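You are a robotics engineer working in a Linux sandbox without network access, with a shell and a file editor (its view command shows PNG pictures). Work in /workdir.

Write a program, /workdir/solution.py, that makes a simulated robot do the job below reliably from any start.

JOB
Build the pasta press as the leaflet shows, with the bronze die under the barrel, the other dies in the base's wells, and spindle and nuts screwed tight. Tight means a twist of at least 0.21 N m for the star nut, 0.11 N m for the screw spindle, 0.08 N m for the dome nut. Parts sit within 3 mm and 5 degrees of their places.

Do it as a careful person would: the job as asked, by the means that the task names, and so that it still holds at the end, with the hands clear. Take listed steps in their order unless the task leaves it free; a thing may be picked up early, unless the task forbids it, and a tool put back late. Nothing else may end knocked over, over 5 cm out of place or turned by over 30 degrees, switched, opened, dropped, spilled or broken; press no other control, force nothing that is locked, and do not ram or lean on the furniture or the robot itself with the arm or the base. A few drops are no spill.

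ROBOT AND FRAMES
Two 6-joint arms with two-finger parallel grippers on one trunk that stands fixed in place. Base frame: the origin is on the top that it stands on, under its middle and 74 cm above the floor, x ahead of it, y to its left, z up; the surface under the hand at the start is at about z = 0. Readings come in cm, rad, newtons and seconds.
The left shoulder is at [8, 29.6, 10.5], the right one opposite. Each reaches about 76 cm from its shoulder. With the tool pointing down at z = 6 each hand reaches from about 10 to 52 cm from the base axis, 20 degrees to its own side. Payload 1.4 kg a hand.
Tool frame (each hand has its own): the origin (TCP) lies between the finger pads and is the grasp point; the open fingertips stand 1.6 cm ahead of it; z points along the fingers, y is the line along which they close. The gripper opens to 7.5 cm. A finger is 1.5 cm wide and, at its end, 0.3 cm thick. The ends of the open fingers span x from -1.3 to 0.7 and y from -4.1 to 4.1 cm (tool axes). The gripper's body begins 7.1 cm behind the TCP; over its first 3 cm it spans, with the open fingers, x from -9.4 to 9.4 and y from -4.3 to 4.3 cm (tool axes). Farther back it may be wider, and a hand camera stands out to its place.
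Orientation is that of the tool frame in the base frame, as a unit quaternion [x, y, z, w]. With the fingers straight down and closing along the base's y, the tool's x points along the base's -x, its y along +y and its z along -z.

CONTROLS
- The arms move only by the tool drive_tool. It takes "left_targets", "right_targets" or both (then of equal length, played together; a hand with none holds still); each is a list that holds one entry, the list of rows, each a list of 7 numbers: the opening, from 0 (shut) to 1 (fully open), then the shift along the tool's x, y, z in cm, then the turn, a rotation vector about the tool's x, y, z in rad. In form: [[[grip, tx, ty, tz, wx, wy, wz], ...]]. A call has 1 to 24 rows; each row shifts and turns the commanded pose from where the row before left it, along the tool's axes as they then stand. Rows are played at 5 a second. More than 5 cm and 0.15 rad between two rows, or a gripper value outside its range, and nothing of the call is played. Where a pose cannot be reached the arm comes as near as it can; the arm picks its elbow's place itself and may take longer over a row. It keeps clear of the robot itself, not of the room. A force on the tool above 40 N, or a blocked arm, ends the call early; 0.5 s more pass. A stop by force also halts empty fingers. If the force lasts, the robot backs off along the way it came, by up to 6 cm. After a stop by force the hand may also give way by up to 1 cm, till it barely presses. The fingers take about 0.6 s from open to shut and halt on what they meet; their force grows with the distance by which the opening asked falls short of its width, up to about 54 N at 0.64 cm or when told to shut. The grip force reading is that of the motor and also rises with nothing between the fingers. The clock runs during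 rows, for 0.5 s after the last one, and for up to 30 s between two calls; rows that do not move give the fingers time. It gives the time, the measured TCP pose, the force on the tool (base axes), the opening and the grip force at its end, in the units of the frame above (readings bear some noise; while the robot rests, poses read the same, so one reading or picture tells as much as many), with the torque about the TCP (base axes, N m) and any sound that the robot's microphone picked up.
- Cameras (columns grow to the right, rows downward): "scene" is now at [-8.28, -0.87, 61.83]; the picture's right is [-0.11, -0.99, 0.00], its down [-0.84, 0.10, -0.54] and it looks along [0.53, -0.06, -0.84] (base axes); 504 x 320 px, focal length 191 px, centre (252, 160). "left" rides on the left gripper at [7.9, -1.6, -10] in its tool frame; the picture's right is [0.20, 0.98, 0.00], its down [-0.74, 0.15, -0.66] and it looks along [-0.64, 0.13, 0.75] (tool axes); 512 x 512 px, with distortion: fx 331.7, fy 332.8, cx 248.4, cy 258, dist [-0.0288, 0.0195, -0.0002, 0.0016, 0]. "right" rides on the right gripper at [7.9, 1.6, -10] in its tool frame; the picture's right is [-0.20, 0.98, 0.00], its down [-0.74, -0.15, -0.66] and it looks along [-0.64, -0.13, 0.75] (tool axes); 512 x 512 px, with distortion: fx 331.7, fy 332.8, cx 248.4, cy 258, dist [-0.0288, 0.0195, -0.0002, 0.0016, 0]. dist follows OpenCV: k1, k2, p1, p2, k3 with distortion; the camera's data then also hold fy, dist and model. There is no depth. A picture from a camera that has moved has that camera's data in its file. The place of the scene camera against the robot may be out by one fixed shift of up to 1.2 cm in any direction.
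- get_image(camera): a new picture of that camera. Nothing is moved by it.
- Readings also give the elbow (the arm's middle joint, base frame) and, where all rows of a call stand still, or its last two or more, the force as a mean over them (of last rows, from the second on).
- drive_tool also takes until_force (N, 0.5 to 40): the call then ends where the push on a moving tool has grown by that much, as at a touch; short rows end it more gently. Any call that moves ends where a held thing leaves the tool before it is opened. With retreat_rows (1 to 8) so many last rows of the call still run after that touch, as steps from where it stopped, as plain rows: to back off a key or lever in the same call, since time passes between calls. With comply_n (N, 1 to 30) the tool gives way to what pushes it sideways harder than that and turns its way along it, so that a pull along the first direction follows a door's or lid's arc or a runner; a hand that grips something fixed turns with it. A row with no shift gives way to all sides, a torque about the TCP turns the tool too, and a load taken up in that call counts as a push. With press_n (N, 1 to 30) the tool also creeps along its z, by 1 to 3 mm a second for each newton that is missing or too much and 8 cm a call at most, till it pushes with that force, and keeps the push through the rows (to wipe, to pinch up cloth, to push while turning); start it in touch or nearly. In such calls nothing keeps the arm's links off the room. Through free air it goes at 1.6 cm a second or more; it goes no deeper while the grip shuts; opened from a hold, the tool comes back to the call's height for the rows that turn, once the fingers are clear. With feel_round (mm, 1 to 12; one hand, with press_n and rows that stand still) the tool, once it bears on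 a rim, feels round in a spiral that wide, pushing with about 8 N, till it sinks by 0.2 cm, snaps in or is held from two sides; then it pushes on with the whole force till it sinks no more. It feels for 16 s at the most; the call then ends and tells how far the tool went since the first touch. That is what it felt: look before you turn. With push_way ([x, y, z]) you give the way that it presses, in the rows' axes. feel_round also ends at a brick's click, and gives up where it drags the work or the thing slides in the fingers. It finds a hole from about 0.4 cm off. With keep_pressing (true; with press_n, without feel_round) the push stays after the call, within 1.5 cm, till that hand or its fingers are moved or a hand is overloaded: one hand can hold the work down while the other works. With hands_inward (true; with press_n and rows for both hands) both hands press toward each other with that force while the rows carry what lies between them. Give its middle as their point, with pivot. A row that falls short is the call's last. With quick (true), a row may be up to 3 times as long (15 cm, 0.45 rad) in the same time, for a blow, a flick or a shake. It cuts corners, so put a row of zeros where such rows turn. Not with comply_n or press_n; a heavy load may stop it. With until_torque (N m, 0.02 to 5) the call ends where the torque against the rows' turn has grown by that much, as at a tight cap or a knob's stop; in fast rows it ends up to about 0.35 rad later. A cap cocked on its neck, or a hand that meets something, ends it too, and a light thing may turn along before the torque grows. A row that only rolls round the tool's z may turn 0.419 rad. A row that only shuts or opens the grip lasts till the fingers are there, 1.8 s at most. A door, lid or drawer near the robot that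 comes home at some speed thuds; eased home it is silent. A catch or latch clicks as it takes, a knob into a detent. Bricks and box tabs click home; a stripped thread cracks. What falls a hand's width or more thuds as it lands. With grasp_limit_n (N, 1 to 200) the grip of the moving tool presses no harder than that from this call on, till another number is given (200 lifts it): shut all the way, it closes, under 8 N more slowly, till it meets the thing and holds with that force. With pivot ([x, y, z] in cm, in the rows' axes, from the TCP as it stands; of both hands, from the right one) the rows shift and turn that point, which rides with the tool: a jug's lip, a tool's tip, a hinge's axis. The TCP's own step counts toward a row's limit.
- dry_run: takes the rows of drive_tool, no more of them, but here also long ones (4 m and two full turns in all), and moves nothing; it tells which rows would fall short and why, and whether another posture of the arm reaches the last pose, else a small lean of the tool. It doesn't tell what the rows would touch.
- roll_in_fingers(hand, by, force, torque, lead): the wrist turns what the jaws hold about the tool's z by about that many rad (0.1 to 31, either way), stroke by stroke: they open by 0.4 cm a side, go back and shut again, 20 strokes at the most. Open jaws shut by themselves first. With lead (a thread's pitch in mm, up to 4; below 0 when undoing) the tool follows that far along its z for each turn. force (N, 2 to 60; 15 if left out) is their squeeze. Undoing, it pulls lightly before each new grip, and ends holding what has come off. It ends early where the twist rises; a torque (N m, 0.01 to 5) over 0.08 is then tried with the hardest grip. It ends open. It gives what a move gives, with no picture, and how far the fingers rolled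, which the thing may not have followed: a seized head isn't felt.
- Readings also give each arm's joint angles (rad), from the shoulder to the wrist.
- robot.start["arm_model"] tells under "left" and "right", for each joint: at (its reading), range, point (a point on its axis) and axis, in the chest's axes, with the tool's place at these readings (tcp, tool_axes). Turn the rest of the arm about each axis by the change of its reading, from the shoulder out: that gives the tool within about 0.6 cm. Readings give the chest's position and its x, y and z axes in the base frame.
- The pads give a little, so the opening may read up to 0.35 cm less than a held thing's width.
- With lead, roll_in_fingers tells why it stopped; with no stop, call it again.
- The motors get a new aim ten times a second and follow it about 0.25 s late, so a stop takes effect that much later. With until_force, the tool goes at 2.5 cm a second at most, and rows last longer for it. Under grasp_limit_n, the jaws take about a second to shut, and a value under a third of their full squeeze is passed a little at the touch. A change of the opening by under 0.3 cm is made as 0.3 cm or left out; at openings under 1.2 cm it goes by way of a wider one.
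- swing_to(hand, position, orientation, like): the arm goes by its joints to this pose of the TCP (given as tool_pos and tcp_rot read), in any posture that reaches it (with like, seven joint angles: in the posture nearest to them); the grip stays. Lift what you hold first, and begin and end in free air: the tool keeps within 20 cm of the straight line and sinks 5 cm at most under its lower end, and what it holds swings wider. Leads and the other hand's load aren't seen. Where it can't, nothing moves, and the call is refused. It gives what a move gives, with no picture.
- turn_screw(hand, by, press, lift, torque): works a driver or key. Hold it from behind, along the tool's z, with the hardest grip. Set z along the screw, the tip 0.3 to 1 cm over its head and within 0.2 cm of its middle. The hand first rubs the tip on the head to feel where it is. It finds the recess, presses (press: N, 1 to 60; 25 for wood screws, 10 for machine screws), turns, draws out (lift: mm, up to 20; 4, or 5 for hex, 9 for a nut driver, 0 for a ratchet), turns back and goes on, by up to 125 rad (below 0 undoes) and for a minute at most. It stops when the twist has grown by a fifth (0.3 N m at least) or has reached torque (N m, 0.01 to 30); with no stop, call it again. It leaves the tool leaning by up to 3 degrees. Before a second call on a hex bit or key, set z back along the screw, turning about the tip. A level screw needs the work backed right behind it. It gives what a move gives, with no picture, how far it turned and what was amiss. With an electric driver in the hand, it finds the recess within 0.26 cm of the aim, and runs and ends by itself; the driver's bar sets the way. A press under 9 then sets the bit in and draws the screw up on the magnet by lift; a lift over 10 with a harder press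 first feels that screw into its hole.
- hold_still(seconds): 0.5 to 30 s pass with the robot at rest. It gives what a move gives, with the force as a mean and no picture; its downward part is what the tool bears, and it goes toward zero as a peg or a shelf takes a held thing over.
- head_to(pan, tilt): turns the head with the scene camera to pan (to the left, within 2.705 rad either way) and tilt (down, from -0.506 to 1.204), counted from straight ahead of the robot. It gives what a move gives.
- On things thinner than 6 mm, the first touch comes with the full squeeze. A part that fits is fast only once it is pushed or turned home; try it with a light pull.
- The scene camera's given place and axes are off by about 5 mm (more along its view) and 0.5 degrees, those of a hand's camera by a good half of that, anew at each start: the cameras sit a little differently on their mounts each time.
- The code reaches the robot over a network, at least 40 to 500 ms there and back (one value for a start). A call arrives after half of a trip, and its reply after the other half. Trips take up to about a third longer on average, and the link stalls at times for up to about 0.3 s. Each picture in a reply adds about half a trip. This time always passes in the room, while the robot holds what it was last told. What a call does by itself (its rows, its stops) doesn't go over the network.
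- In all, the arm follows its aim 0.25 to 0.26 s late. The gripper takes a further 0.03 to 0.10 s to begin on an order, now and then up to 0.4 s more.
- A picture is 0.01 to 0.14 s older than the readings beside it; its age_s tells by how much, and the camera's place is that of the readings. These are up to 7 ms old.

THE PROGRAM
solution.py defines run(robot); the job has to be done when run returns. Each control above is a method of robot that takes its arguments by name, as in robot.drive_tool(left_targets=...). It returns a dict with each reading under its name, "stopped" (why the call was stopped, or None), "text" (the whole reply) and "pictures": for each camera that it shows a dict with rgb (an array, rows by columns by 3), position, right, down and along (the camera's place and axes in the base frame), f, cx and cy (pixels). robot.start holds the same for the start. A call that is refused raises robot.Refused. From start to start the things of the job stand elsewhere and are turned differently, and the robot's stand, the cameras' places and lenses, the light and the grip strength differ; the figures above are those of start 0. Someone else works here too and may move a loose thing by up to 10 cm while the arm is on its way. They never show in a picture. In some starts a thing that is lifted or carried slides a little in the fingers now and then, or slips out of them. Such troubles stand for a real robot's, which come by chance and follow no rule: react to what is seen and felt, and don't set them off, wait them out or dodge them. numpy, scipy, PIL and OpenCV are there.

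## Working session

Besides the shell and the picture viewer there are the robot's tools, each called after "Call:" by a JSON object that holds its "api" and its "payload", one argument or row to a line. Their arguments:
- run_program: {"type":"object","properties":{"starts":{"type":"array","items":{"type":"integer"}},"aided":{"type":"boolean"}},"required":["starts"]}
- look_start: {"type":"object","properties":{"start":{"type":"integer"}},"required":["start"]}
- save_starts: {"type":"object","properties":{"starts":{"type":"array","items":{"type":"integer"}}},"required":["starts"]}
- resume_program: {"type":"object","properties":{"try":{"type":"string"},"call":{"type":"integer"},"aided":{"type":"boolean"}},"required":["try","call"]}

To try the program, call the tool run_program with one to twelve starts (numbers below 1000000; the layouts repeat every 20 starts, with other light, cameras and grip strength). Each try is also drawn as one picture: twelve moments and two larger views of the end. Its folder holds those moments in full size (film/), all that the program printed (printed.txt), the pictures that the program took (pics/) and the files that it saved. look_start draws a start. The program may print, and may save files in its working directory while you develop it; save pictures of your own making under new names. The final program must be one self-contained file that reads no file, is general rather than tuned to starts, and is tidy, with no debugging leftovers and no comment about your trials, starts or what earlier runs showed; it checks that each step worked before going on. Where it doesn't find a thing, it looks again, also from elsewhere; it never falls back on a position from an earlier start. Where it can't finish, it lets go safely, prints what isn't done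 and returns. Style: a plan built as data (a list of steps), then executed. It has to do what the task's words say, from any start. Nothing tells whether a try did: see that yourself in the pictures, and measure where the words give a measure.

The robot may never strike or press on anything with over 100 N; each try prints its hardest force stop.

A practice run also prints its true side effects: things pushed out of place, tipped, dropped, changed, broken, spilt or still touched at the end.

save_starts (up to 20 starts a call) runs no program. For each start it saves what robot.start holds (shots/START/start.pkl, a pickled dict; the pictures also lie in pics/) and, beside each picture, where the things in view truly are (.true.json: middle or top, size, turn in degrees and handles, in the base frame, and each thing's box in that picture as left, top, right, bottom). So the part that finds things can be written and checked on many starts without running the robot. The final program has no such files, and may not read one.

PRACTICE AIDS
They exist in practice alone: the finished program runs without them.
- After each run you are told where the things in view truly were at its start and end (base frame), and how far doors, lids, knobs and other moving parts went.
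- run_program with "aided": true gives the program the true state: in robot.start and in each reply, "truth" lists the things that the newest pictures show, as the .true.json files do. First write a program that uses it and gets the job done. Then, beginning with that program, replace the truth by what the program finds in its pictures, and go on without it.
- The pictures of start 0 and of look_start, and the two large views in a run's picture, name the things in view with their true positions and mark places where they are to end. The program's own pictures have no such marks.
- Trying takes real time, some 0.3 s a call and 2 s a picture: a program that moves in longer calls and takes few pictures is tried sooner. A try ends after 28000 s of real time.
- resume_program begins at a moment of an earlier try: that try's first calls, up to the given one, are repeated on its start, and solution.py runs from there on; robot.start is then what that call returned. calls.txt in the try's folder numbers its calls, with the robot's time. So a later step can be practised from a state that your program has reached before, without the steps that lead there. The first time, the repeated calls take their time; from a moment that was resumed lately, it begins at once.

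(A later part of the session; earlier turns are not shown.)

```bash
cd /workdir && wc -l src/*.py && cat src/10_geometry.py src/20_parts.py src/25_plan.py
```

```text
   220 src/10_geometry.py
   109 src/20_parts.py
    40 src/25_plan.py
   285 src/30_vision.py
    99 src/40_belief.py
   352 src/50_arm.py
   378 src/60_world.py
   149 src/70_planner.py
   115 src/75_scout.py
   414 src/80_job.py
  2161 total
"""Builds the pasta press of the leaflet with two arms and their cameras.

Every part is a model of simple solids whose edges are fitted to the pictures.
One Kalman filter holds the places of the parts and the errors of arms and
cameras. PLAN lists the leaflet's steps; Job carries them out and checks each.
Lengths are in cm and angles in rad, save where a name or text says degrees.
"""
from collections import namedtuple
from contextlib import suppress
from dataclasses import dataclass
from functools import cached_property
from itertools import islice

import cv2
import numpy as np
from scipy.sparse.csgraph import dijkstra
from scipy.spatial import ConvexHull
from scipy.spatial.distance import cdist
from scipy.spatial.transform import Rotation


class Trouble(Exception):
    """Something did not go as it should."""


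class Blocked(Trouble):
    """There is no free way for an arm."""


class Halted(Trouble):
    """The robot ended a move early."""


log = print  # DEBUG


# ---------------------------------------------------------------- poses

def rx(angle):
    c, s = np.cos(angle), np.sin(angle)
    return np.array([[1, 0, 0], [0, c, -s], [0, s, c]])


def ry(angle):
    c, s = np.cos(angle), np.sin(angle)
    return np.array([[c, 0, s], [0, 1, 0], [-s, 0, c]])


def rz(angle):
    c, s = np.cos(angle), np.sin(angle)
    return np.array([[c, -s, 0], [s, c, 0], [0, 0, 1]])


def pose(rotation, point):
    T = np.eye(4)
    T[:3, :3], T[:3, 3] = rotation, point
    return T


def shift(x=0.0, y=0.0, z=0.0):
    return pose(np.eye(3), (x, y, z))


def upright(x=0.0, y=0.0, z=0.0, yaw=0.0):
    return pose(rz(yaw), (x, y, z))


def yaw_of(T):
    return np.arctan2(T[1, 0] - T[0, 1], T[0, 0] + T[1, 1])


def inv(T):
    return pose(T[:3, :3].T, -T[:3, :3].T @ T[:3, 3])


def apply(T, points):
    return np.asarray(points) @ T[:3, :3].T + T[:3, 3]


def norm(vectors):
    return np.sqrt(np.einsum('...i,...i', vectors, vectors))


def skew(vectors):
    """The matrices that take the cross product with these vectors."""
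    return np.cross(np.eye(3), np.asarray(vectors)[..., None, :])


def nudge(T, move, pivot):
    """T after a shift and a turn about pivot, both along the world's axes."""
    turn = Rotation.from_rotvec(move[3:]).as_matrix()
    return pose(turn @ T[:3, :3], turn @ (T[:3, 3] - pivot) + pivot + move[:3])


def twist(T):
    """The shift and the rotation vector of a pose."""
    return np.concatenate([T[:3, 3], Rotation.from_matrix(T[:3, :3]).as_rotvec()])


def lever(T, point):
    """Turns a small move along the axes of T into the move of a point that rides with T."""
    J = np.kron(np.eye(2), T[:3, :3])
    J[:3, 3:] = -skew(point - T[:3, 3]) @ T[:3, :3]
    return J


DOWN = np.diag([-1.0, 1.0, -1.0])


def aim(point, azimuth, tilt):
    """A tool pose whose fingers close on the level and lean forward from straight down (degrees)."""
    return pose(rz(np.radians(azimuth)) @ ry(-np.radians(tilt)) @ DOWN, point)


# ---------------------------------------------------------------- solids

# Upright solids. A box has half-sides a and b; the round forms have an outer
# radius a and an inner radius b. A mark is only a circle drawn on a top face.
Solid = namedtuple('Solid', 'form x y a b z0 z1')


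def box(a, b, z0, z1, x=0.0, y=0.0):
    return Solid('box', x, y, a, b, z0, z1)


def tube(radius, z0, z1, bore=0.0, x=0.0, y=0.0, form='tube'):
    return Solid(form, x, y, radius, bore, z0, z1)


def mark(radius, z, x=0.0, y=0.0):
    return Solid('mark', x, y, radius, 0.0, z, z)


def distance(solid, points):
    """Signed distance of points from a solid."""
    x, y, z = points[..., 0] - solid.x, points[..., 1] - solid.y, points[..., 2]
    if solid.form == 'box':
        x, y = np.abs(x) - solid.a, np.abs(y) - solid.b
        side = np.hypot(np.maximum(x, 0), np.maximum(y, 0)) + np.minimum(np.maximum(x, y), 0)
    else:
        r = np.hypot(x, y)
        side = np.maximum(r - solid.a, solid.b - r) if solid.b else r - solid.a
    end = np.maximum(solid.z0 - z, z - solid.z1)
    return np.hypot(np.maximum(side, 0), np.maximum(end, 0)) + np.minimum(np.maximum(side, end), 0)


class Obstacles:
    """Many upright solids, each given with a pose, whose distances are reckoned at one go."""

    def __init__(self, placed):
        rows = []
        for T, s in placed:
            x, y, z = apply(T, [s.x, s.y, 0])
            sides = (s.a, s.b, 0, -np.inf) if s.form == 'box' else (0, 0, s.a, s.b or -np.inf)
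            rows.append((x, y, np.cos(yaw_of(T)), np.sin(yaw_of(T)), *sides, z + s.z0, z + s.z1))
        self.table = np.array(rows, np.float32).T[:, :, None]

    def gaps(self, balls, which=slice(None)):
        """The distance of each solid (rows) from each ball (columns: x, y, z and radius)."""
        x, y, cos, sin, a, b, radius, bore, z0, z1 = self.table[:, which]
        u, v, z, margin = balls.T.astype(np.float32)
        u, v = np.abs(cos * (u - x) + sin * (v - y)) - a, np.abs(cos * (v - y) - sin * (u - x)) - b
        out = np.sqrt(np.maximum(u, 0) ** 2 + np.maximum(v, 0) ** 2)
        side = np.maximum(out - radius + np.minimum(np.maximum(u, v), 0), bore - out)
        end = np.maximum(z0 - z, z - z1)
        inside = np.minimum(np.maximum(side, end), 0)
        return np.sqrt(np.maximum(side, 0) ** 2 + np.maximum(end, 0) ** 2) + inside - margin


def hides(solid, points, eye, shrink=0.02):
    """Which points a solid hides from an eye."""
    way = eye - points
    way[np.abs(way) < 1e-9] = 1e-9
    start = points - [solid.x, solid.y, 0]

    def slab(axis, low, high):
        s, t = (low - start[:, axis]) / way[:, axis], (high - start[:, axis]) / way[:, axis]
        return np.minimum(s, t), np.maximum(s, t)

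    def cylinder(radius):
        a, b = (way[:, :2] ** 2).sum(1), (start[:, :2] * way[:, :2]).sum(1)
        root = np.sqrt(np.maximum(b * b - a * ((start[:, :2] ** 2).sum(1) - radius ** 2), 0))
        return (-b - root) / a, (-b + root) / a

    a, b = solid.a - shrink, solid.b - shrink
    enter, leave = slab(2, solid.z0 + shrink, solid.z1 - shrink)
    for s, t in [(0, 1)] + ([slab(0, -a, a), slab(1, -b, b)] if solid.form == 'box' else [cylinder(a)]):
        enter, leave = np.maximum(enter, s), np.minimum(leave, t)
    if solid.form == 'box' or not solid.b:
        return enter < leave
    s, t = cylinder(solid.b + shrink)
    return (enter < leave) & ((s > enter) | (t < leave))


def lattice(corners, step):
    """Points over the faces of a block, given by its corners as a 2 x 2 x 2 x 3 array."""
    counts = [int(np.ceil(norm(np.diff(corners, axis=k)).max() / step)) + 1 for k in range(3)]
    grid = np.stack(np.meshgrid(*[np.linspace(0, 1, n) for n in counts]), -1).reshape(-1, 3)
    grid = grid[((grid == 0) | (grid == 1)).any(1)]
    weights = np.stack([1 - grid, grid], 2)
    return np.einsum('ni,nj,nk,ijkc->nc', weights[:, 0], weights[:, 1], weights[:, 2], corners)


def ring(count):
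    """Unit vectors evenly round the z axis."""
    angles = np.arange(count) * 2 * np.pi / count
    return np.column_stack([np.cos(angles), np.sin(angles), 0 * angles])


def skin(shape):
    """Points about a centimetre apart over the sides of a shape."""
    points = []
    for s in shape:
        if s.form == 'box':
            corners = [[[[s.x + a, s.y + b, z] for a in (-s.a, s.a)] for b in (-s.b, s.b)] for z in (s.z0, s.z1)]
            points.append(lattice(np.array(corners), 1.5))
        elif s.form != 'mark':
            for z in np.linspace(s.z0, s.z1, 2 + int((s.z1 - s.z0) / 1.5)):
                points.append(ring(4 + int(4 * s.a)) * s.a + [s.x, s.y, z])
    return np.concatenate(points)


# ---------------------------------------------------------------- the parts

@dataclass(frozen=True, eq=False)
class Kind:
    """A kind of thing. Its frame lies in the middle of its underside."""
    shape: tuple
    fold: int = 0       # how often it repeats in a full turn; 0 if it is round
    colour: str = ''
    width: float = 0.0  # between the fingers
    tips: float = 0.0   # height of the fingertips over its underside, when it is held
    tilts: tuple = ()   # of the tool, in degrees, the best first
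    grips: tuple = ((0.0, 0.0, 0.0),)  # x, y and the tool's azimuth in degrees
    lines: tuple = ()   # what shows of it, where its shape only keeps room for it
    stands: bool = True  # on the bare table

    @cached_property
    def core(self):
        """Points at which its colour is read."""
        if self.lines:
            return np.concatenate([np.linspace(a, b, 8)[1:-1] for a, b in np.linspace(SHEET[:2], SHEET[:1:-1], 7)[1:-1]])
        s = self.shape[0]
        size = [0.75 * s.a, 0.75 * s.b, 0] if s.form == 'box' else (s.a + s.b) / 2 if s.b else 0.7 * s.a
        return ring(12) * size + [s.x, s.y, 0.3 * s.z0 + 0.7 * s.z1]

    @cached_property
    def skin(self):
        return skin(self.shape)

    @cached_property
    def height(self):
        return max(s.z1 for s in self.shape)

    @cached_property
    def size(self):
        return round(np.hypot(self.radius, self.height / 2))

    @cached_property
    def radius(self):
        return max(np.hypot(abs(s.x) + s.a, abs(s.y) + s.b) if s.form == 'box' else np.hypot(s.x, s.y) + s.a
                   for s in self.shape)


BOTH = (1, -1)
ROD, ROD_TOP = 6.2, 21.6
WELL_X, WELL_Y = -7.5, 3.6
DIE = (tube(2.38, 0, 1.33),)
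SHEET = ((0, 21, 0), (0, -21, 0), (15.2, -21, 25.8), (15.2, 21, 25.8))  # the corners of the leaning leaflet

# The square root of the light that a colour gives back, against that of the table.
TINTS = {'red': (0.77, 0.24, 0.17), 'brass': (0.7, 0.55, 0.22), 'bronze': (0.78, 0.5, 0.19), 'steel': (0.83, 0.75, 0.65),
         'white': (1.17, 1.18, 1.18), 'black': (0.27, 0.26, 0.26), 'wood': (0.84, 0.68, 0.49), 'paper': (1.0, 1.0, 1.0)}


def ears(height):
    """The two rounded ends that go over the rods."""
    return tuple(solid for s in BOTH for solid in (tube(1.5, 0, height, y=s * ROD), mark(0.46, height, y=s * ROD)))


KINDS = {
    # The base's frame lies between its rods, with x toward its back.
    'base': Kind((box(7.7, 8.45, 0.35, 1.78, x=-3.0),)
                 + tuple(tube(0.4, 1.78, ROD_TOP - 0.15, y=s * ROD) for s in BOTH)
                 + tuple(tube(2.88, 1.78, 2.2, 2.52, WELL_X, s * WELL_Y) for s in BOTH), 1, 'red'),
    # The rack's frame lies in the middle of its row of pillars.
    'rack': Kind((box(5.7, 10.75, 0.05, 0.8, x=-3.5), tube(1.5, 0.8, 3.8, x=-6.5, y=-5.5),
                  box(1.75, 0.5, 0.8, 1.6, -6.2, 8.25), box(1.75, 0.5, 0.8, 1.6, -6.2, 2.75)), 1, 'wood'),
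    'white die': Kind(DIE, 0, 'white', 4.8, 0.4, (20, 30, 10, 40, 0)),
    'steel die': Kind(DIE, 0, 'steel', 4.8, 0.4, (20, 30, 10, 40, 0)),
    'bronze die': Kind(DIE, 0, 'bronze', 4.8, 0.6, (30, 40, 20, 45, 10, 0)),
    'short pillar': Kind((tube(1.0, 0, 5.5, 0.44),), 0, 'steel', 2.0, 3.8, (62, 60, 58, 35, 20, 5)),
    'long pillar': Kind((tube(1.0, 0, 9.5, 0.44),), 0, 'steel', 2.0, 5.2, (55, 60, 50, 40, 30)),
    # The plate is pinched by the wall of its ring, so that the hand stays in front of the rods.
    'die plate': Kind((tube(3.56, 0, 1.4, 2.47), tube(2.5, 0, 0.85, 2.0))
                      + tuple(box(1.5, 1.6, 0, 1.4, y=s * 4.6) for s in BOTH) + ears(1.4),
                      2, 'red', 1.56, 0.25, (45, 40, 47, 30, 15, 0),
                      tuple((-2.78 * np.sin(np.radians(a)), s * 2.78 * np.cos(np.radians(a)), s * a)
                            for a in (40, 48) for s in BOTH)),
    'barrel': Kind((tube(2.82, 0, 6.2, 2.5),), 0, 'brass', 5.7, 3.2, (45, 50, 55, 35, 20)),
    'piston': Kind((tube(2.38, 0, 1.9), tube(0.85, 1.9, 5.0)), 0, 'white', 1.7, 3.5, (30, 35, 25, 40)),
    'crosshead': Kind((box(1.5, ROD, 0, 1.6), tube(1.97, 0, 1.6), tube(1.48, 1.6, 2.1, 0.76)) + ears(1.6),
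                      2, 'red', 3.9, 0.35, (42, 47, 35, 20, 10, 0),
                      ((0.0, 0.0, 90.0), (0.0, 0.0, 78.0), (0.0, 0.0, 102.0), (0.0, -4.0, 90.0), (0.0, 4.0, 90.0))),
    'washer': Kind((tube(1.17, 0, 0.4, 0.46),), 0, 'brass', 2.4, -0.35, (35, 40, 30, 45)),
    'star nut': Kind((tube(1.33, 0.66, 2.0, 0.43), tube(0.92, 0, 0.66))
                     + tuple(tube(0.53, 0.66, 2.0, x=x, y=y) for y, x, _ in 1.13 * ring(6)),
                     6, 'black', 2.9, 0.55, (35, 40, 30, 45, 20, 10, 0), ((0.0, 0.0, 30.0),)),
    'spindle': Kind((tube(1.6, 5.55, 8.4), tube(0.42, 0, 0.4), tube(0.58, 0.4, 5.55), tube(0.48, 8.4, 10.65),
                     tube(0.3, 10.65, 11.9)), 0, 'steel', 3.2, 5.7, (50, 55, 45, 60), stands=False),
    'wheel': Kind((tube(4.5, 0, 0.95, 3.48, form='torus'), tube(1.2, 0, 2.4, 0.5)),
                  0, 'black', 2.4, 1.1, (47, 44, 50, 35, 20, 10)),
    'dome nut': Kind((tube(1.26, 0, 1.1), tube(1.15, 1.1, 2.05, form='dome')),
                     0, 'brass', 2.5, 0.25, (45, 42, 35, 20, 10)),
    'leaflet': Kind(tuple(box(8.5 - 0.95 * k, 21, 3.25 * k, 3.25 * (k + 1), x=8 + 0.95 * k) for k in range(8)), 1, 'paper',
                    lines=tuple(Solid('line', *p, *q) for p, q in zip(SHEET, SHEET[1:] + SHEET[:1]))),
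}

ON_TABLE = ('leaflet', 'rack', 'base', 'die plate', 'crosshead', 'wheel', 'barrel', 'piston',
            'white die', 'steel die', 'bronze die', 'star nut', 'star nut', 'dome nut')
# What stands on the rack: kind and place.
RACK = (('long pillar', 0, 8.25, 0.8), ('short pillar', 0, 2.75, 0.8),
        ('long pillar', 0, -2.75, 0.8), ('short pillar', 0, -8.25, 0.8),
        ('washer', -6.2, 8.25, 1.6), ('washer', -6.2, 2.75, 1.6), ('spindle', -6.5, -5.5, 0.8))

# The robot's own fixed parts: the camera's mast and the feet of the arms.
STAND = (tube(5.2, 0, 1.5), tube(4, 0, 10, x=-1.5), tube(5, 10, 28, x=-7)) + tuple(
    solid for s in BOTH for solid in (box(3.7, 10.1, 0, 0.6, 6, s * 30), box(3.7, 3.7, 0, 7, 6, s * 30),
                                      tube(4.8, 7, 14, x=6, y=s * 30)))


# ---------------------------------------------------------------- the leaflet

@dataclass(frozen=True)
class Step:
    part: str
    onto: str           # the thing in whose frame the seat is given
    seat: tuple
    entry: float        # how far above its seat the part meets what guides it
    short: float = 0.0  # how far above its seat it is let go, or its thread takes
    pitch: float = 0.0  # of that thread
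    tight: float = 0.0  # the twist that it is to have, N m

    @property
    def heights(self):
        """Heights above the seat at which the hand has to be free."""
        return np.linspace(self.short, self.entry + 1.5, 2 + int(self.entry / 3))


PLAN = [
    Step('white die', 'base', (WELL_X, WELL_Y, 1.8), 0.4, short=0.35),
    Step('steel die', 'base', (WELL_X, -WELL_Y, 1.8), 0.4, short=0.35),
    Step('short pillar', 'base', (0, -ROD, 1.8), 19.8),
    Step('short pillar', 'base', (0, ROD, 1.8), 19.8),
    Step('die plate', 'base', (0, 0, 7.3), 14.3),
    Step('bronze die', 'die plate', (0, 0, 0.85), 0.55, short=0.2),
    Step('barrel', 'base', (0, 0, 8.7), 0.85),
    Step('piston', 'barrel', (0, 0, 0.85), 5.35, short=0.4),
    Step('long pillar', 'base', (0, -ROD, 8.7), 12.9),
    Step('long pillar', 'base', (0, ROD, 8.7), 12.9),
    Step('crosshead', 'base', (0, 0, 18.2), 3.4),
    Step('washer', 'base', (0, -ROD, 19.8), 1.8, short=0.6),
    Step('washer', 'base', (0, ROD, 19.8), 1.8, short=0.6),
    Step('star nut', 'base', (0, -ROD, 20.2), 1.4, short=0.7, pitch=0.125, tight=0.21),
    Step('star nut', 'base', (0, ROD, 20.2), 1.4, short=0.7, pitch=0.125, tight=0.21),
    Step('spindle', 'crosshead', (0, 0, -3.35), 5.45, short=1.08, pitch=0.175, tight=0.11),
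    Step('wheel', 'spindle', (0, 0, 8.4), 3.5),
    Step('dome nut', 'spindle', (0, 0, 10.8), 1.05, short=0.85, pitch=0.1, tight=0.08),
]
```

```bash
cd /workdir && cat src/30_vision.py src/40_belief.py
```

```text
# ---------------------------------------------------------------- fitting edges to pictures

LINEAR = ((np.arange(256) / 255) ** 2.2).astype(np.float32)


def camera_pose(picture):
    axes = np.column_stack([picture['right'], picture['down'], picture['along']])
    return pose(Rotation.from_matrix(axes).as_matrix(), picture['position'])


class View:
    """A picture, and the frame of the camera that took it."""

    def __init__(self, picture, camera):
        self.camera, self.pose = camera, camera.pose
        self.rgb = np.asarray(picture['rgb'], np.uint8)
        self.light = cv2.GaussianBlur(LINEAR[self.rgb], (0, 0), 0.7)
        self.focal = np.array([picture['f'], picture.get('fy', picture['f'])])
        self.centre = np.array([picture['cx'], picture['cy']]) - 0.5
        self.distortion = np.array(picture.get('dist', np.zeros(5)))
        self._map_edges()

    def _map_edges(self):
        """Thin edges as doubled-angle vectors, blurred to three widths."""
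        smooth = cv2.GaussianBlur(self.rgb.astype(np.float32), (0, 0), 1.0)
        gx, gy = cv2.Sobel(smooth, -1, 1, 0, scale=1 / 8), cv2.Sobel(smooth, -1, 0, 1, scale=1 / 8)
        a, b = (gx * gx - gy * gy).sum(2), 2 * (gx * gy).sum(2)
        size, angle = np.sqrt(np.hypot(a, b)), np.arctan2(b, a)
        v, u = np.indices(size.shape, np.float32)
        du, dv = np.cos(angle / 2), np.sin(angle / 2)
        ridge = np.all([size >= cv2.remap(size, u + s * du, v + s * dv, cv2.INTER_LINEAR) for s in BOTH], 0)
        self.grain = 2.0 * float(np.median(size)) + 1.5
        weight = ridge * size ** 2 / (size ** 2 + self.grain ** 2)
        vectors = np.dstack([weight * np.cos(angle), weight * np.sin(angle)]).astype(np.float32)
        self.maps = {blur: cv2.GaussianBlur(vectors, (0, 0), blur) * (2.5 * blur) for blur in (1, 2, 4)}

    @property
    def eye(self):
        return self.pose[:3, 3]

    def project(self, points):
        local = apply(inv(self.pose), points)
        depth = np.maximum(local[..., 2], 0.5)
        x, y = np.clip(local[..., 0] / depth, -3, 3), np.clip(local[..., 1] / depth, -3, 3)
        k1, k2, p1, p2, _ = self.distortion
        r2 = x * x + y * y
        grow = 1 + k1 * r2 + k2 * r2 * r2
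        bent = np.stack([x * grow + 2 * p1 * x * y + p2 * (r2 + 2 * x * x),
                         y * grow + 2 * p2 * x * y + p1 * (r2 + 2 * y * y)], -1)
        return np.where(local[..., 2:] > 0.5, bent * self.focal + self.centre, -999)

    def covers(self, pixels):
        return ((pixels > 3) & (pixels < np.array(self.rgb.shape[1::-1]) - 4)).all(-1)

    def read(self, image, pixels):
        """The values of one of this view's images at pixels; zero outside it."""
        u, v = np.moveaxis(np.clip(pixels + 0.5, 0, np.array(image.shape[1::-1]) - 1).astype(int), -1, 0)
        return image[v, u] * self.covers(pixels)[..., None]

    def tints(self, points):
        """The square root of the light at those of the points that lie in the picture."""
        pixels = self.project(points)
        return np.sqrt(self.read(self.light, pixels[self.covers(pixels)]) + 1e-4)

    def flow(self, points, pivot):
        """How the points' pixels move (n x 2 x 6) under a small shift and turn about pivot."""
        local = apply(inv(self.pose), points)
        J = np.zeros((len(points), 2, 3))
        J[:, 0, 0], J[:, 1, 1] = self.focal[:, None] / local[:, 2]
        J[:, :, 2] = -local[:, :2] * self.focal / local[:, 2:] ** 2
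        J = J @ self.pose[:3, :3].T
        return np.concatenate([J, -J @ skew(points - pivot)], 2)

    def crossings(self, pixels, normals, reach):
        """Offsets and weights of the edges that cross each normal.

        Edges are placed in linear light, where the lens's blur does not shift them.
        """
        offsets = np.arange(-reach - 0.5, reach + 0.75, 0.5)
        along = normals[:, None, ::-1] * [-1, 1]
        profile = 0
        for side in (-1.5, 0, 1.5):
            at = (pixels[:, None] + offsets[:, None] * normals[:, None] + side * along).astype(np.float32)
            profile = profile + cv2.remap(self.light, at, None, cv2.INTER_CUBIC, borderMode=cv2.BORDER_REPLICATE) / 3
        change = norm(profile[:, 2:] - profile[:, :-2])
        a, b, c = change[:, :-2], change[:, 1:-1], change[:, 2:]
        peak = (b > a) & (b >= c)
        contrast = 116 * b / (profile[:, 2:-2].mean(2).clip(0) + 0.01) ** 0.55
        weight = peak * contrast ** 2 / (contrast ** 2 + self.grain ** 2)
        weight *= 0.35 + 0.65 * contrast / (contrast.max(1, keepdims=True) + 1e-6)
        return offsets[2:-2] + 0.25 * peak * (a - c) / np.minimum(a - 2 * b + c, -1e-9), weight


def outline(shape, eye, step):
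    """Points and tangents, about step apart, on those edges of a shape that an eye sees."""
    found = []  # points, tangents, and the ways in which the points must border on air

    def circle(s, radius, z, outward, up):
        n = ring(int(np.clip(2 * np.pi * radius / step, 10, 72)))
        found.append((n * radius + [s.x, s.y, z], np.cross([0, 0, 1], n), n * outward + [0, 0, up]))

    def line(p, q, air):
        way = np.subtract(q, p)
        count = int(np.clip(norm(way) / step, 1, 50))
        found.append((p + (np.arange(count)[:, None] + 0.5) / count * way,
                      np.tile(way / norm(way), (count, 1)), np.tile(air, (count, 1))))

    for s in shape:
        if s.form == 'line':
            line(s[1:4], s[4:7], [0, 0, 0])
        elif s.form == 'box':
            for k in BOTH:
                for z, up in ((s.z0, 1), (s.z1, -1)):
                    line([s.x - s.a, s.y + k * s.b, z], [s.x + s.a, s.y + k * s.b, z], [0, k, up])
                    line([s.x + k * s.a, s.y - s.b, z], [s.x + k * s.a, s.y + s.b, z], [k, 0, up])
                for m in BOTH:
                    line([s.x + k * s.a, s.y + m * s.b, s.z0], [s.x + k * s.a, s.y + m * s.b, s.z1], [k, m, 0])
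        elif s.form == 'tube':
            for z, up in ((s.z0, 1), (s.z1, -1)):
                circle(s, s.a, z, 1, up)
                if s.b:
                    circle(s, s.b, z, -1, up)
            x, y = eye[:2] - [s.x, s.y]
            for k in BOTH:
                n = rz(np.arctan2(y, x) + k * np.arccos(min(1, s.a / np.hypot(x, y))))[:, 0]
                line(n * s.a + [s.x, s.y, s.z0], n * s.a + [s.x, s.y, s.z1], n)
        elif s.form == 'mark':
            circle(s, s.a, s.z1, 0, 1)
        elif s.form == 'torus':
            n = ring(int(np.clip(2 * np.pi * s.a / step, 16, 60)))
            core, along = n * (s.a + s.b) / 2 + [s.x, s.y, (s.z0 + s.z1) / 2], np.cross([0, 0, 1], n)
            side = np.cross(along, eye - core)
            side /= norm(side)[:, None]
            found.extend((core + k * side * (s.a - s.b) / 2, along, k * side) for k in BOTH)
        elif s.form == 'dome':
            middle = np.array([s.x, s.y, s.z1 - s.a])
            u = np.cross(eye - middle, [0, 0, 1])
            v = np.cross(u, eye - middle)
            u, v = u / norm(u), v / norm(v)
            angle = np.linspace(0.3, np.pi - 0.3, 16)[:, None]
            n = np.cos(angle) * u + np.sin(angle) * v
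            found.append((middle + s.a * n, np.cos(angle) * v - np.sin(angle) * u, n))
    points, tangents, air = (np.concatenate(column) for column in zip(*found))
    keep = np.ones(len(points), bool)
    for s in shape:
        if s.form in ('box', 'tube'):
            keep &= (distance(s, points + 0.04 * air) >= 0) & ~hides(s, points, eye)
    return points[keep], tangents[keep]


Fit = namedtuple('Fit', 'z information share count')
NO_FIT = Fit(None, None, 0.0, 0)


class Match:
    """The fit of a shape to a view. The shape may move from pose T by spread @ z about pivot,
    with z a priori standard normal; hidden(points) tells what other things cover."""

    def __init__(self, view, shape, T, spread, pivot, hidden):
        self.view, self.shape, self.T, self.spread, self.pivot, self.hidden = view, shape, T, spread, pivot, hidden

    def edges(self, z):
        """Points, pixels and pixel normals of the visible edges."""
        view, T = self.view, nudge(self.T, self.spread @ z, self.pivot)
        range_ = norm(view.eye - self.pivot)
        points, tangents = outline(self.shape, apply(inv(T), view.eye), 4 * range_ / view.focal[0])
        points = apply(T, points)
        pixels = view.project(points)
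        along = view.project(points + 0.01 * tangents @ T[:3, :3].T) - pixels
        keep = view.covers(pixels) & (norm(along) > 0.002 * view.focal[0] / range_)
        if keep.any():
            keep[keep] = ~self.hidden(points[keep])
        return points[keep], pixels[keep], along[keep, ::-1] * [-1, 1] / norm(along[keep])[:, None]

    def search(self):
        """A few good values of z, by random trials that narrow down."""
        size = self.spread.shape[1]
        points, pixels, normals = self.edges(np.zeros(size))
        if len(points) < 8:
            return []
        random = np.random.default_rng(1)
        some = random.permutation(len(points))[:160]
        flow = self.view.flow(points[some], self.pivot) @ self.spread
        values, axes = np.linalg.eigh(np.einsum('nik,nil->kl', flow, flow) / len(some))
        widths = np.sqrt(np.maximum(values, 1e-9))
        if widths.max() < 1.3:
            return [np.zeros(size)]
        pixels, flow = pixels[some].astype(np.float32), flow.reshape(-1, size).astype(np.float32)
        nx, ny = normals[some].T.astype(np.float32)
        doubled = np.column_stack([nx * nx - ny * ny, 2 * nx * ny])
        trials = 1.3 * random.standard_normal((int(np.clip(12 * np.prod(np.maximum(widths / 4, 1)), 200, 9000)), size))
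        trials[0] = 0
        for blur, keep, jitter in ((4, 30, 4), (4, 24, 3), (2, 16, 2), (2, 12, 1.5), (1, 8, 1), (1, 6, 0.6), (1, 3, 0)):
            at = pixels + (trials.astype(np.float32) @ flow.T).reshape(len(trials), -1, 2)
            agreement = (cv2.remap(self.view.maps[blur], at, None, cv2.INTER_LINEAR) * doubled).sum(2)
            order = np.argsort(0.004 * (trials ** 2).sum(1) - np.minimum(agreement, 0.8).mean(1))
            moves, best = trials @ axes * widths, []
            while len(order) and len(best) < keep:
                best.append(order[0])
                order = order[norm(moves[order] - moves[order[0]]) > 1.5 * blur + 1]
            trials = trials[best]
            if jitter:
                steps = random.standard_normal((len(best), 24, size)) * np.minimum(jitter / widths, 0.6) @ axes.T
                steps[:, 0] = 0
                trials = (trials[:, None] + steps).reshape(-1, size)
        return list(trials)

    def refine(self, z, rounds=((1.6, 1.2, 1.0), (1.0, 0.8, 0.7), (0.7, 0.7, 0.7))):
        """The fit to a fraction of a pixel, with the share of the edge points that met an edge."""
        for widths in rounds:
            points, pixels, normals = self.edges(z)
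            if len(points) < 8:
                return NO_FIT
            flow = self.view.flow(points, self.pivot + self.spread[:3] @ z)
            J = np.einsum('ni,nij->nj', normals, flow) @ self.spread
            offsets, weights = self.view.crossings(pixels, normals, 4)
            step = np.zeros(len(z))
            for width in widths:
                votes = weights * np.exp(-0.5 * ((offsets - (J @ step)[:, None]) / width) ** 2)
                total = votes.sum(1)
                trust = total / (total + 0.15) / 1.2 ** 2
                information = (J.T * trust) @ J + np.eye(len(z))
                step = np.linalg.solve(information, J.T @ (trust * (votes * offsets).sum(1) / (total + 1e-9)) - z)
            z = z + step
        return Fit(z, information, float(np.minimum(total / 0.6, 1).mean()), len(points))

    def best(self):
        def merit(fit):
            return fit.share * fit.count / (fit.count + 10) - 0.004 * fit.z @ fit.z if fit.count else -1
        fits = [self.refine(z, ((1.6, 1.2, 1.0, 0.8),)) for z in self.search()]
        fit = max(fits, key=merit, default=NO_FIT)
        return self.refine(fit.z, ((1.0, 0.8, 0.7), (0.7, 0.7, 0.7))) if fit.count else NO_FIT


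CELL = 2.0  # the table is searched in squares of this size


def table_round(view, cells, reach):
    """Those cells that have bare table round them, and its tint there."""
    tints = view.tints(cells)
    ratio = tints / tints[np.argsort(tints[:, 2])[len(tints) // 2:]].mean(0)
    bare = (ratio.min(1) > 0.5) & (np.ptp(ratio, axis=1) < 0.15)
    weights = np.exp(-cdist(cells, cells, 'sqeuclidean') / reach ** 2)
    keep = weights @ bare > 0.25 * weights.sum(1)
    weights = weights[keep] * bare
    return cells[keep], weights @ tints / weights.sum(1)[:, None]


def sightings(view, kind, shape, cells, step):
    """Where colour and edges speak for a thing on these cells, the best first: each pose, and a cost for its colour."""
    cells, table = table_round(view, cells, min(kind.radius, 10) + 3)
    offsets = np.arange((step - CELL) / 2, CELL / 2, step)
    spots = (cells @ [1, 1j, 0] + (offsets[:, None] + 1j * offsets).reshape(-1, 1)).ravel()
    if not len(spots):
        return
    table, away = np.tile(table, (len(offsets) ** 2, 1)), spots - view.eye @ [1, 1j, 0]
    eye = np.array([-np.median(np.abs(away)), 0, view.eye[2]])
    blur = min(view.maps, key=lambda blur: abs(blur - 0.8 * step * view.focal[0] / norm(eye)))

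    def pixels(points, which):
        level = spots[which, None] + (away / np.abs(away))[which, None] * (points @ [1, 1j, 0])
        return view.project(np.dstack(np.broadcast_arrays(level.real, level.imag, points[:, 2])))

    found = []
    half_turn = 1.1 if kind.lines else np.pi / max(kind.fold, 1)  # the leaflet faces its reader
    for yaw in np.arange(-half_turn, half_turn, 1.2 * step / kind.radius) if kind.fold else [0.0]:
        turn = rz(yaw)
        tint = np.sqrt(np.median(view.read(view.light, pixels(kind.core @ turn.T, slice(None))), 1)) / table
        cost = 3 * np.maximum(norm(tint - TINTS[kind.colour]) - 0.1, 0) ** 2
        which = np.flatnonzero(cost < 0.3)
        points, tangents = outline(shape, eye @ turn, kind.radius / 20)
        some = np.linspace(0, len(points) - 1, min(len(points), 90)).astype(int)
        at = pixels(points[some] @ turn.T, which)
        along = (pixels((points + 0.01 * tangents)[some] @ turn.T, which) - at) @ [1, 1j] + 1e-9
        agreement = -(view.read(view.maps[blur], at) @ [1, -1j] * (along / np.abs(along)) ** 2).real
        found.append(np.column_stack([np.minimum(agreement, 0.8).mean(1) - cost[which], cost[which],
                                      spots[which].real, spots[which].imag, yaw + np.angle(away[which]), tint[which]]))
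    found = np.concatenate(found)
    while len(found):
        score, cost, x, y, yaw, *tint = found[np.argmax(found[:, 0])]
        log('        sight', kind.colour, score, cost, x, y, yaw, np.array(tint))  # DEBUG
        yield upright(x, y, 0, yaw), cost
        found = found[(norm(found[:, 2:4] - [x, y]) > 2 + step) | (np.cos(kind.fold * (found[:, 4] - yaw)) < 0) & (kind.fold == 1)]


# ---------------------------------------------------------------- what the robot believes

class Belief:
    """The joint covariance of all errors. Each owner holds six of them and takes their corrections."""

    def __init__(self):
        self.covariance, self.owners = np.zeros((0, 0)), []

    def admit(self, owner):
        self.owners.append(owner)
        self.covariance = np.pad(self.covariance, (0, 6))
        return slice(len(self.covariance) - 6, len(self.covariance))

    def loosen(self, slot, spread, keep=1.0):
        """Scales a slot's errors by keep and adds new ones, given as six deviations or a 6 x 6 factor."""
        spread = np.diag(spread) if np.ndim(spread) == 1 else spread
        self.covariance[slot] *= keep
        self.covariance[:, slot] *= keep
        self.covariance[slot, slot] += spread @ spread.T

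    def spread(self, jacobian, noise=0.0):
        """A 6 x k factor of the covariance of a move."""
        scale = np.array([1, 1, 1, 10, 10, 10])
        values, axes = np.linalg.eigh((jacobian @ self.covariance @ jacobian.T + noise) * scale * scale[:, None])
        real = values > 1e-8
        return axes[:, real] * np.sqrt(values[real]) / scale[:, None]

    def update(self, jacobian, spread, fit):
        gain = self.covariance @ jacobian.T @ np.linalg.pinv(spread).T
        self.covariance -= gain @ (np.eye(len(fit.z)) - np.linalg.inv(fit.information)) @ gain.T
        self.covariance = (self.covariance + self.covariance.T) / 2
        for owner, error in zip(self.owners, (gain @ fit.z).reshape(-1, 6)):
            owner.correct(error)


class Frame:
    """An uncertain pose, relative to a parent (a frame or an arm) or to the table."""

    def __init__(self, belief, parent, relative, spread):
        self.belief, self.slot = belief, belief.admit(self)
        self.put(parent, relative, spread)

    def put(self, parent, relative, spread):
        self.parent, self.relative = parent, relative
        self.belief.loosen(self.slot, spread, keep=0.0)

    def loosen(self, spread):
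        self.belief.loosen(self.slot, spread)

    @property
    def pose(self):
        return self.relative if self.parent is None else self.parent.pose @ self.relative

    def jacobian(self, point):
        """How a point that rides with this frame moves with all errors."""
        J = np.zeros((6, len(self.belief.covariance))) if self.parent is None else self.parent.jacobian(point)
        J[:, self.slot] += lever(self.pose, point)
        return J

    def correct(self, error):
        self.relative = self.relative @ pose(Rotation.from_rotvec(error[3:]).as_matrix(), error[:3])


class Offsets:
    """Uncertain errors of an arm's six joint readings."""

    def __init__(self, belief, spread):
        self.values, self.slot = np.zeros(6), belief.admit(self)
        belief.loosen(self.slot, spread)

    def correct(self, error):
        self.values = self.values + error


class Thing(Frame):
    def __init__(self, belief, name):
        self.name, self.lost, self.mounted = name, True, False
        self.home = None  # the parent that it was taken from, and its pose there
        super().__init__(belief, None, np.eye(4), np.zeros(6))

    @property
    def kind(self):
        return KINDS[self.name]

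    @property
    def middle(self):
        return apply(self.pose, [0, 0, self.kind.height / 2])

    @property
    def root(self):
        """The thing at the bottom of the pile that this one is in."""
        return self.parent.root if isinstance(self.parent, Thing) else self


def standing(kind, place, turn=0.1, height=0.02):
    """The spread of a thing that stands upright."""
    return np.diag([place, place, height, 0, 0, turn if kind.fold else 0])
```

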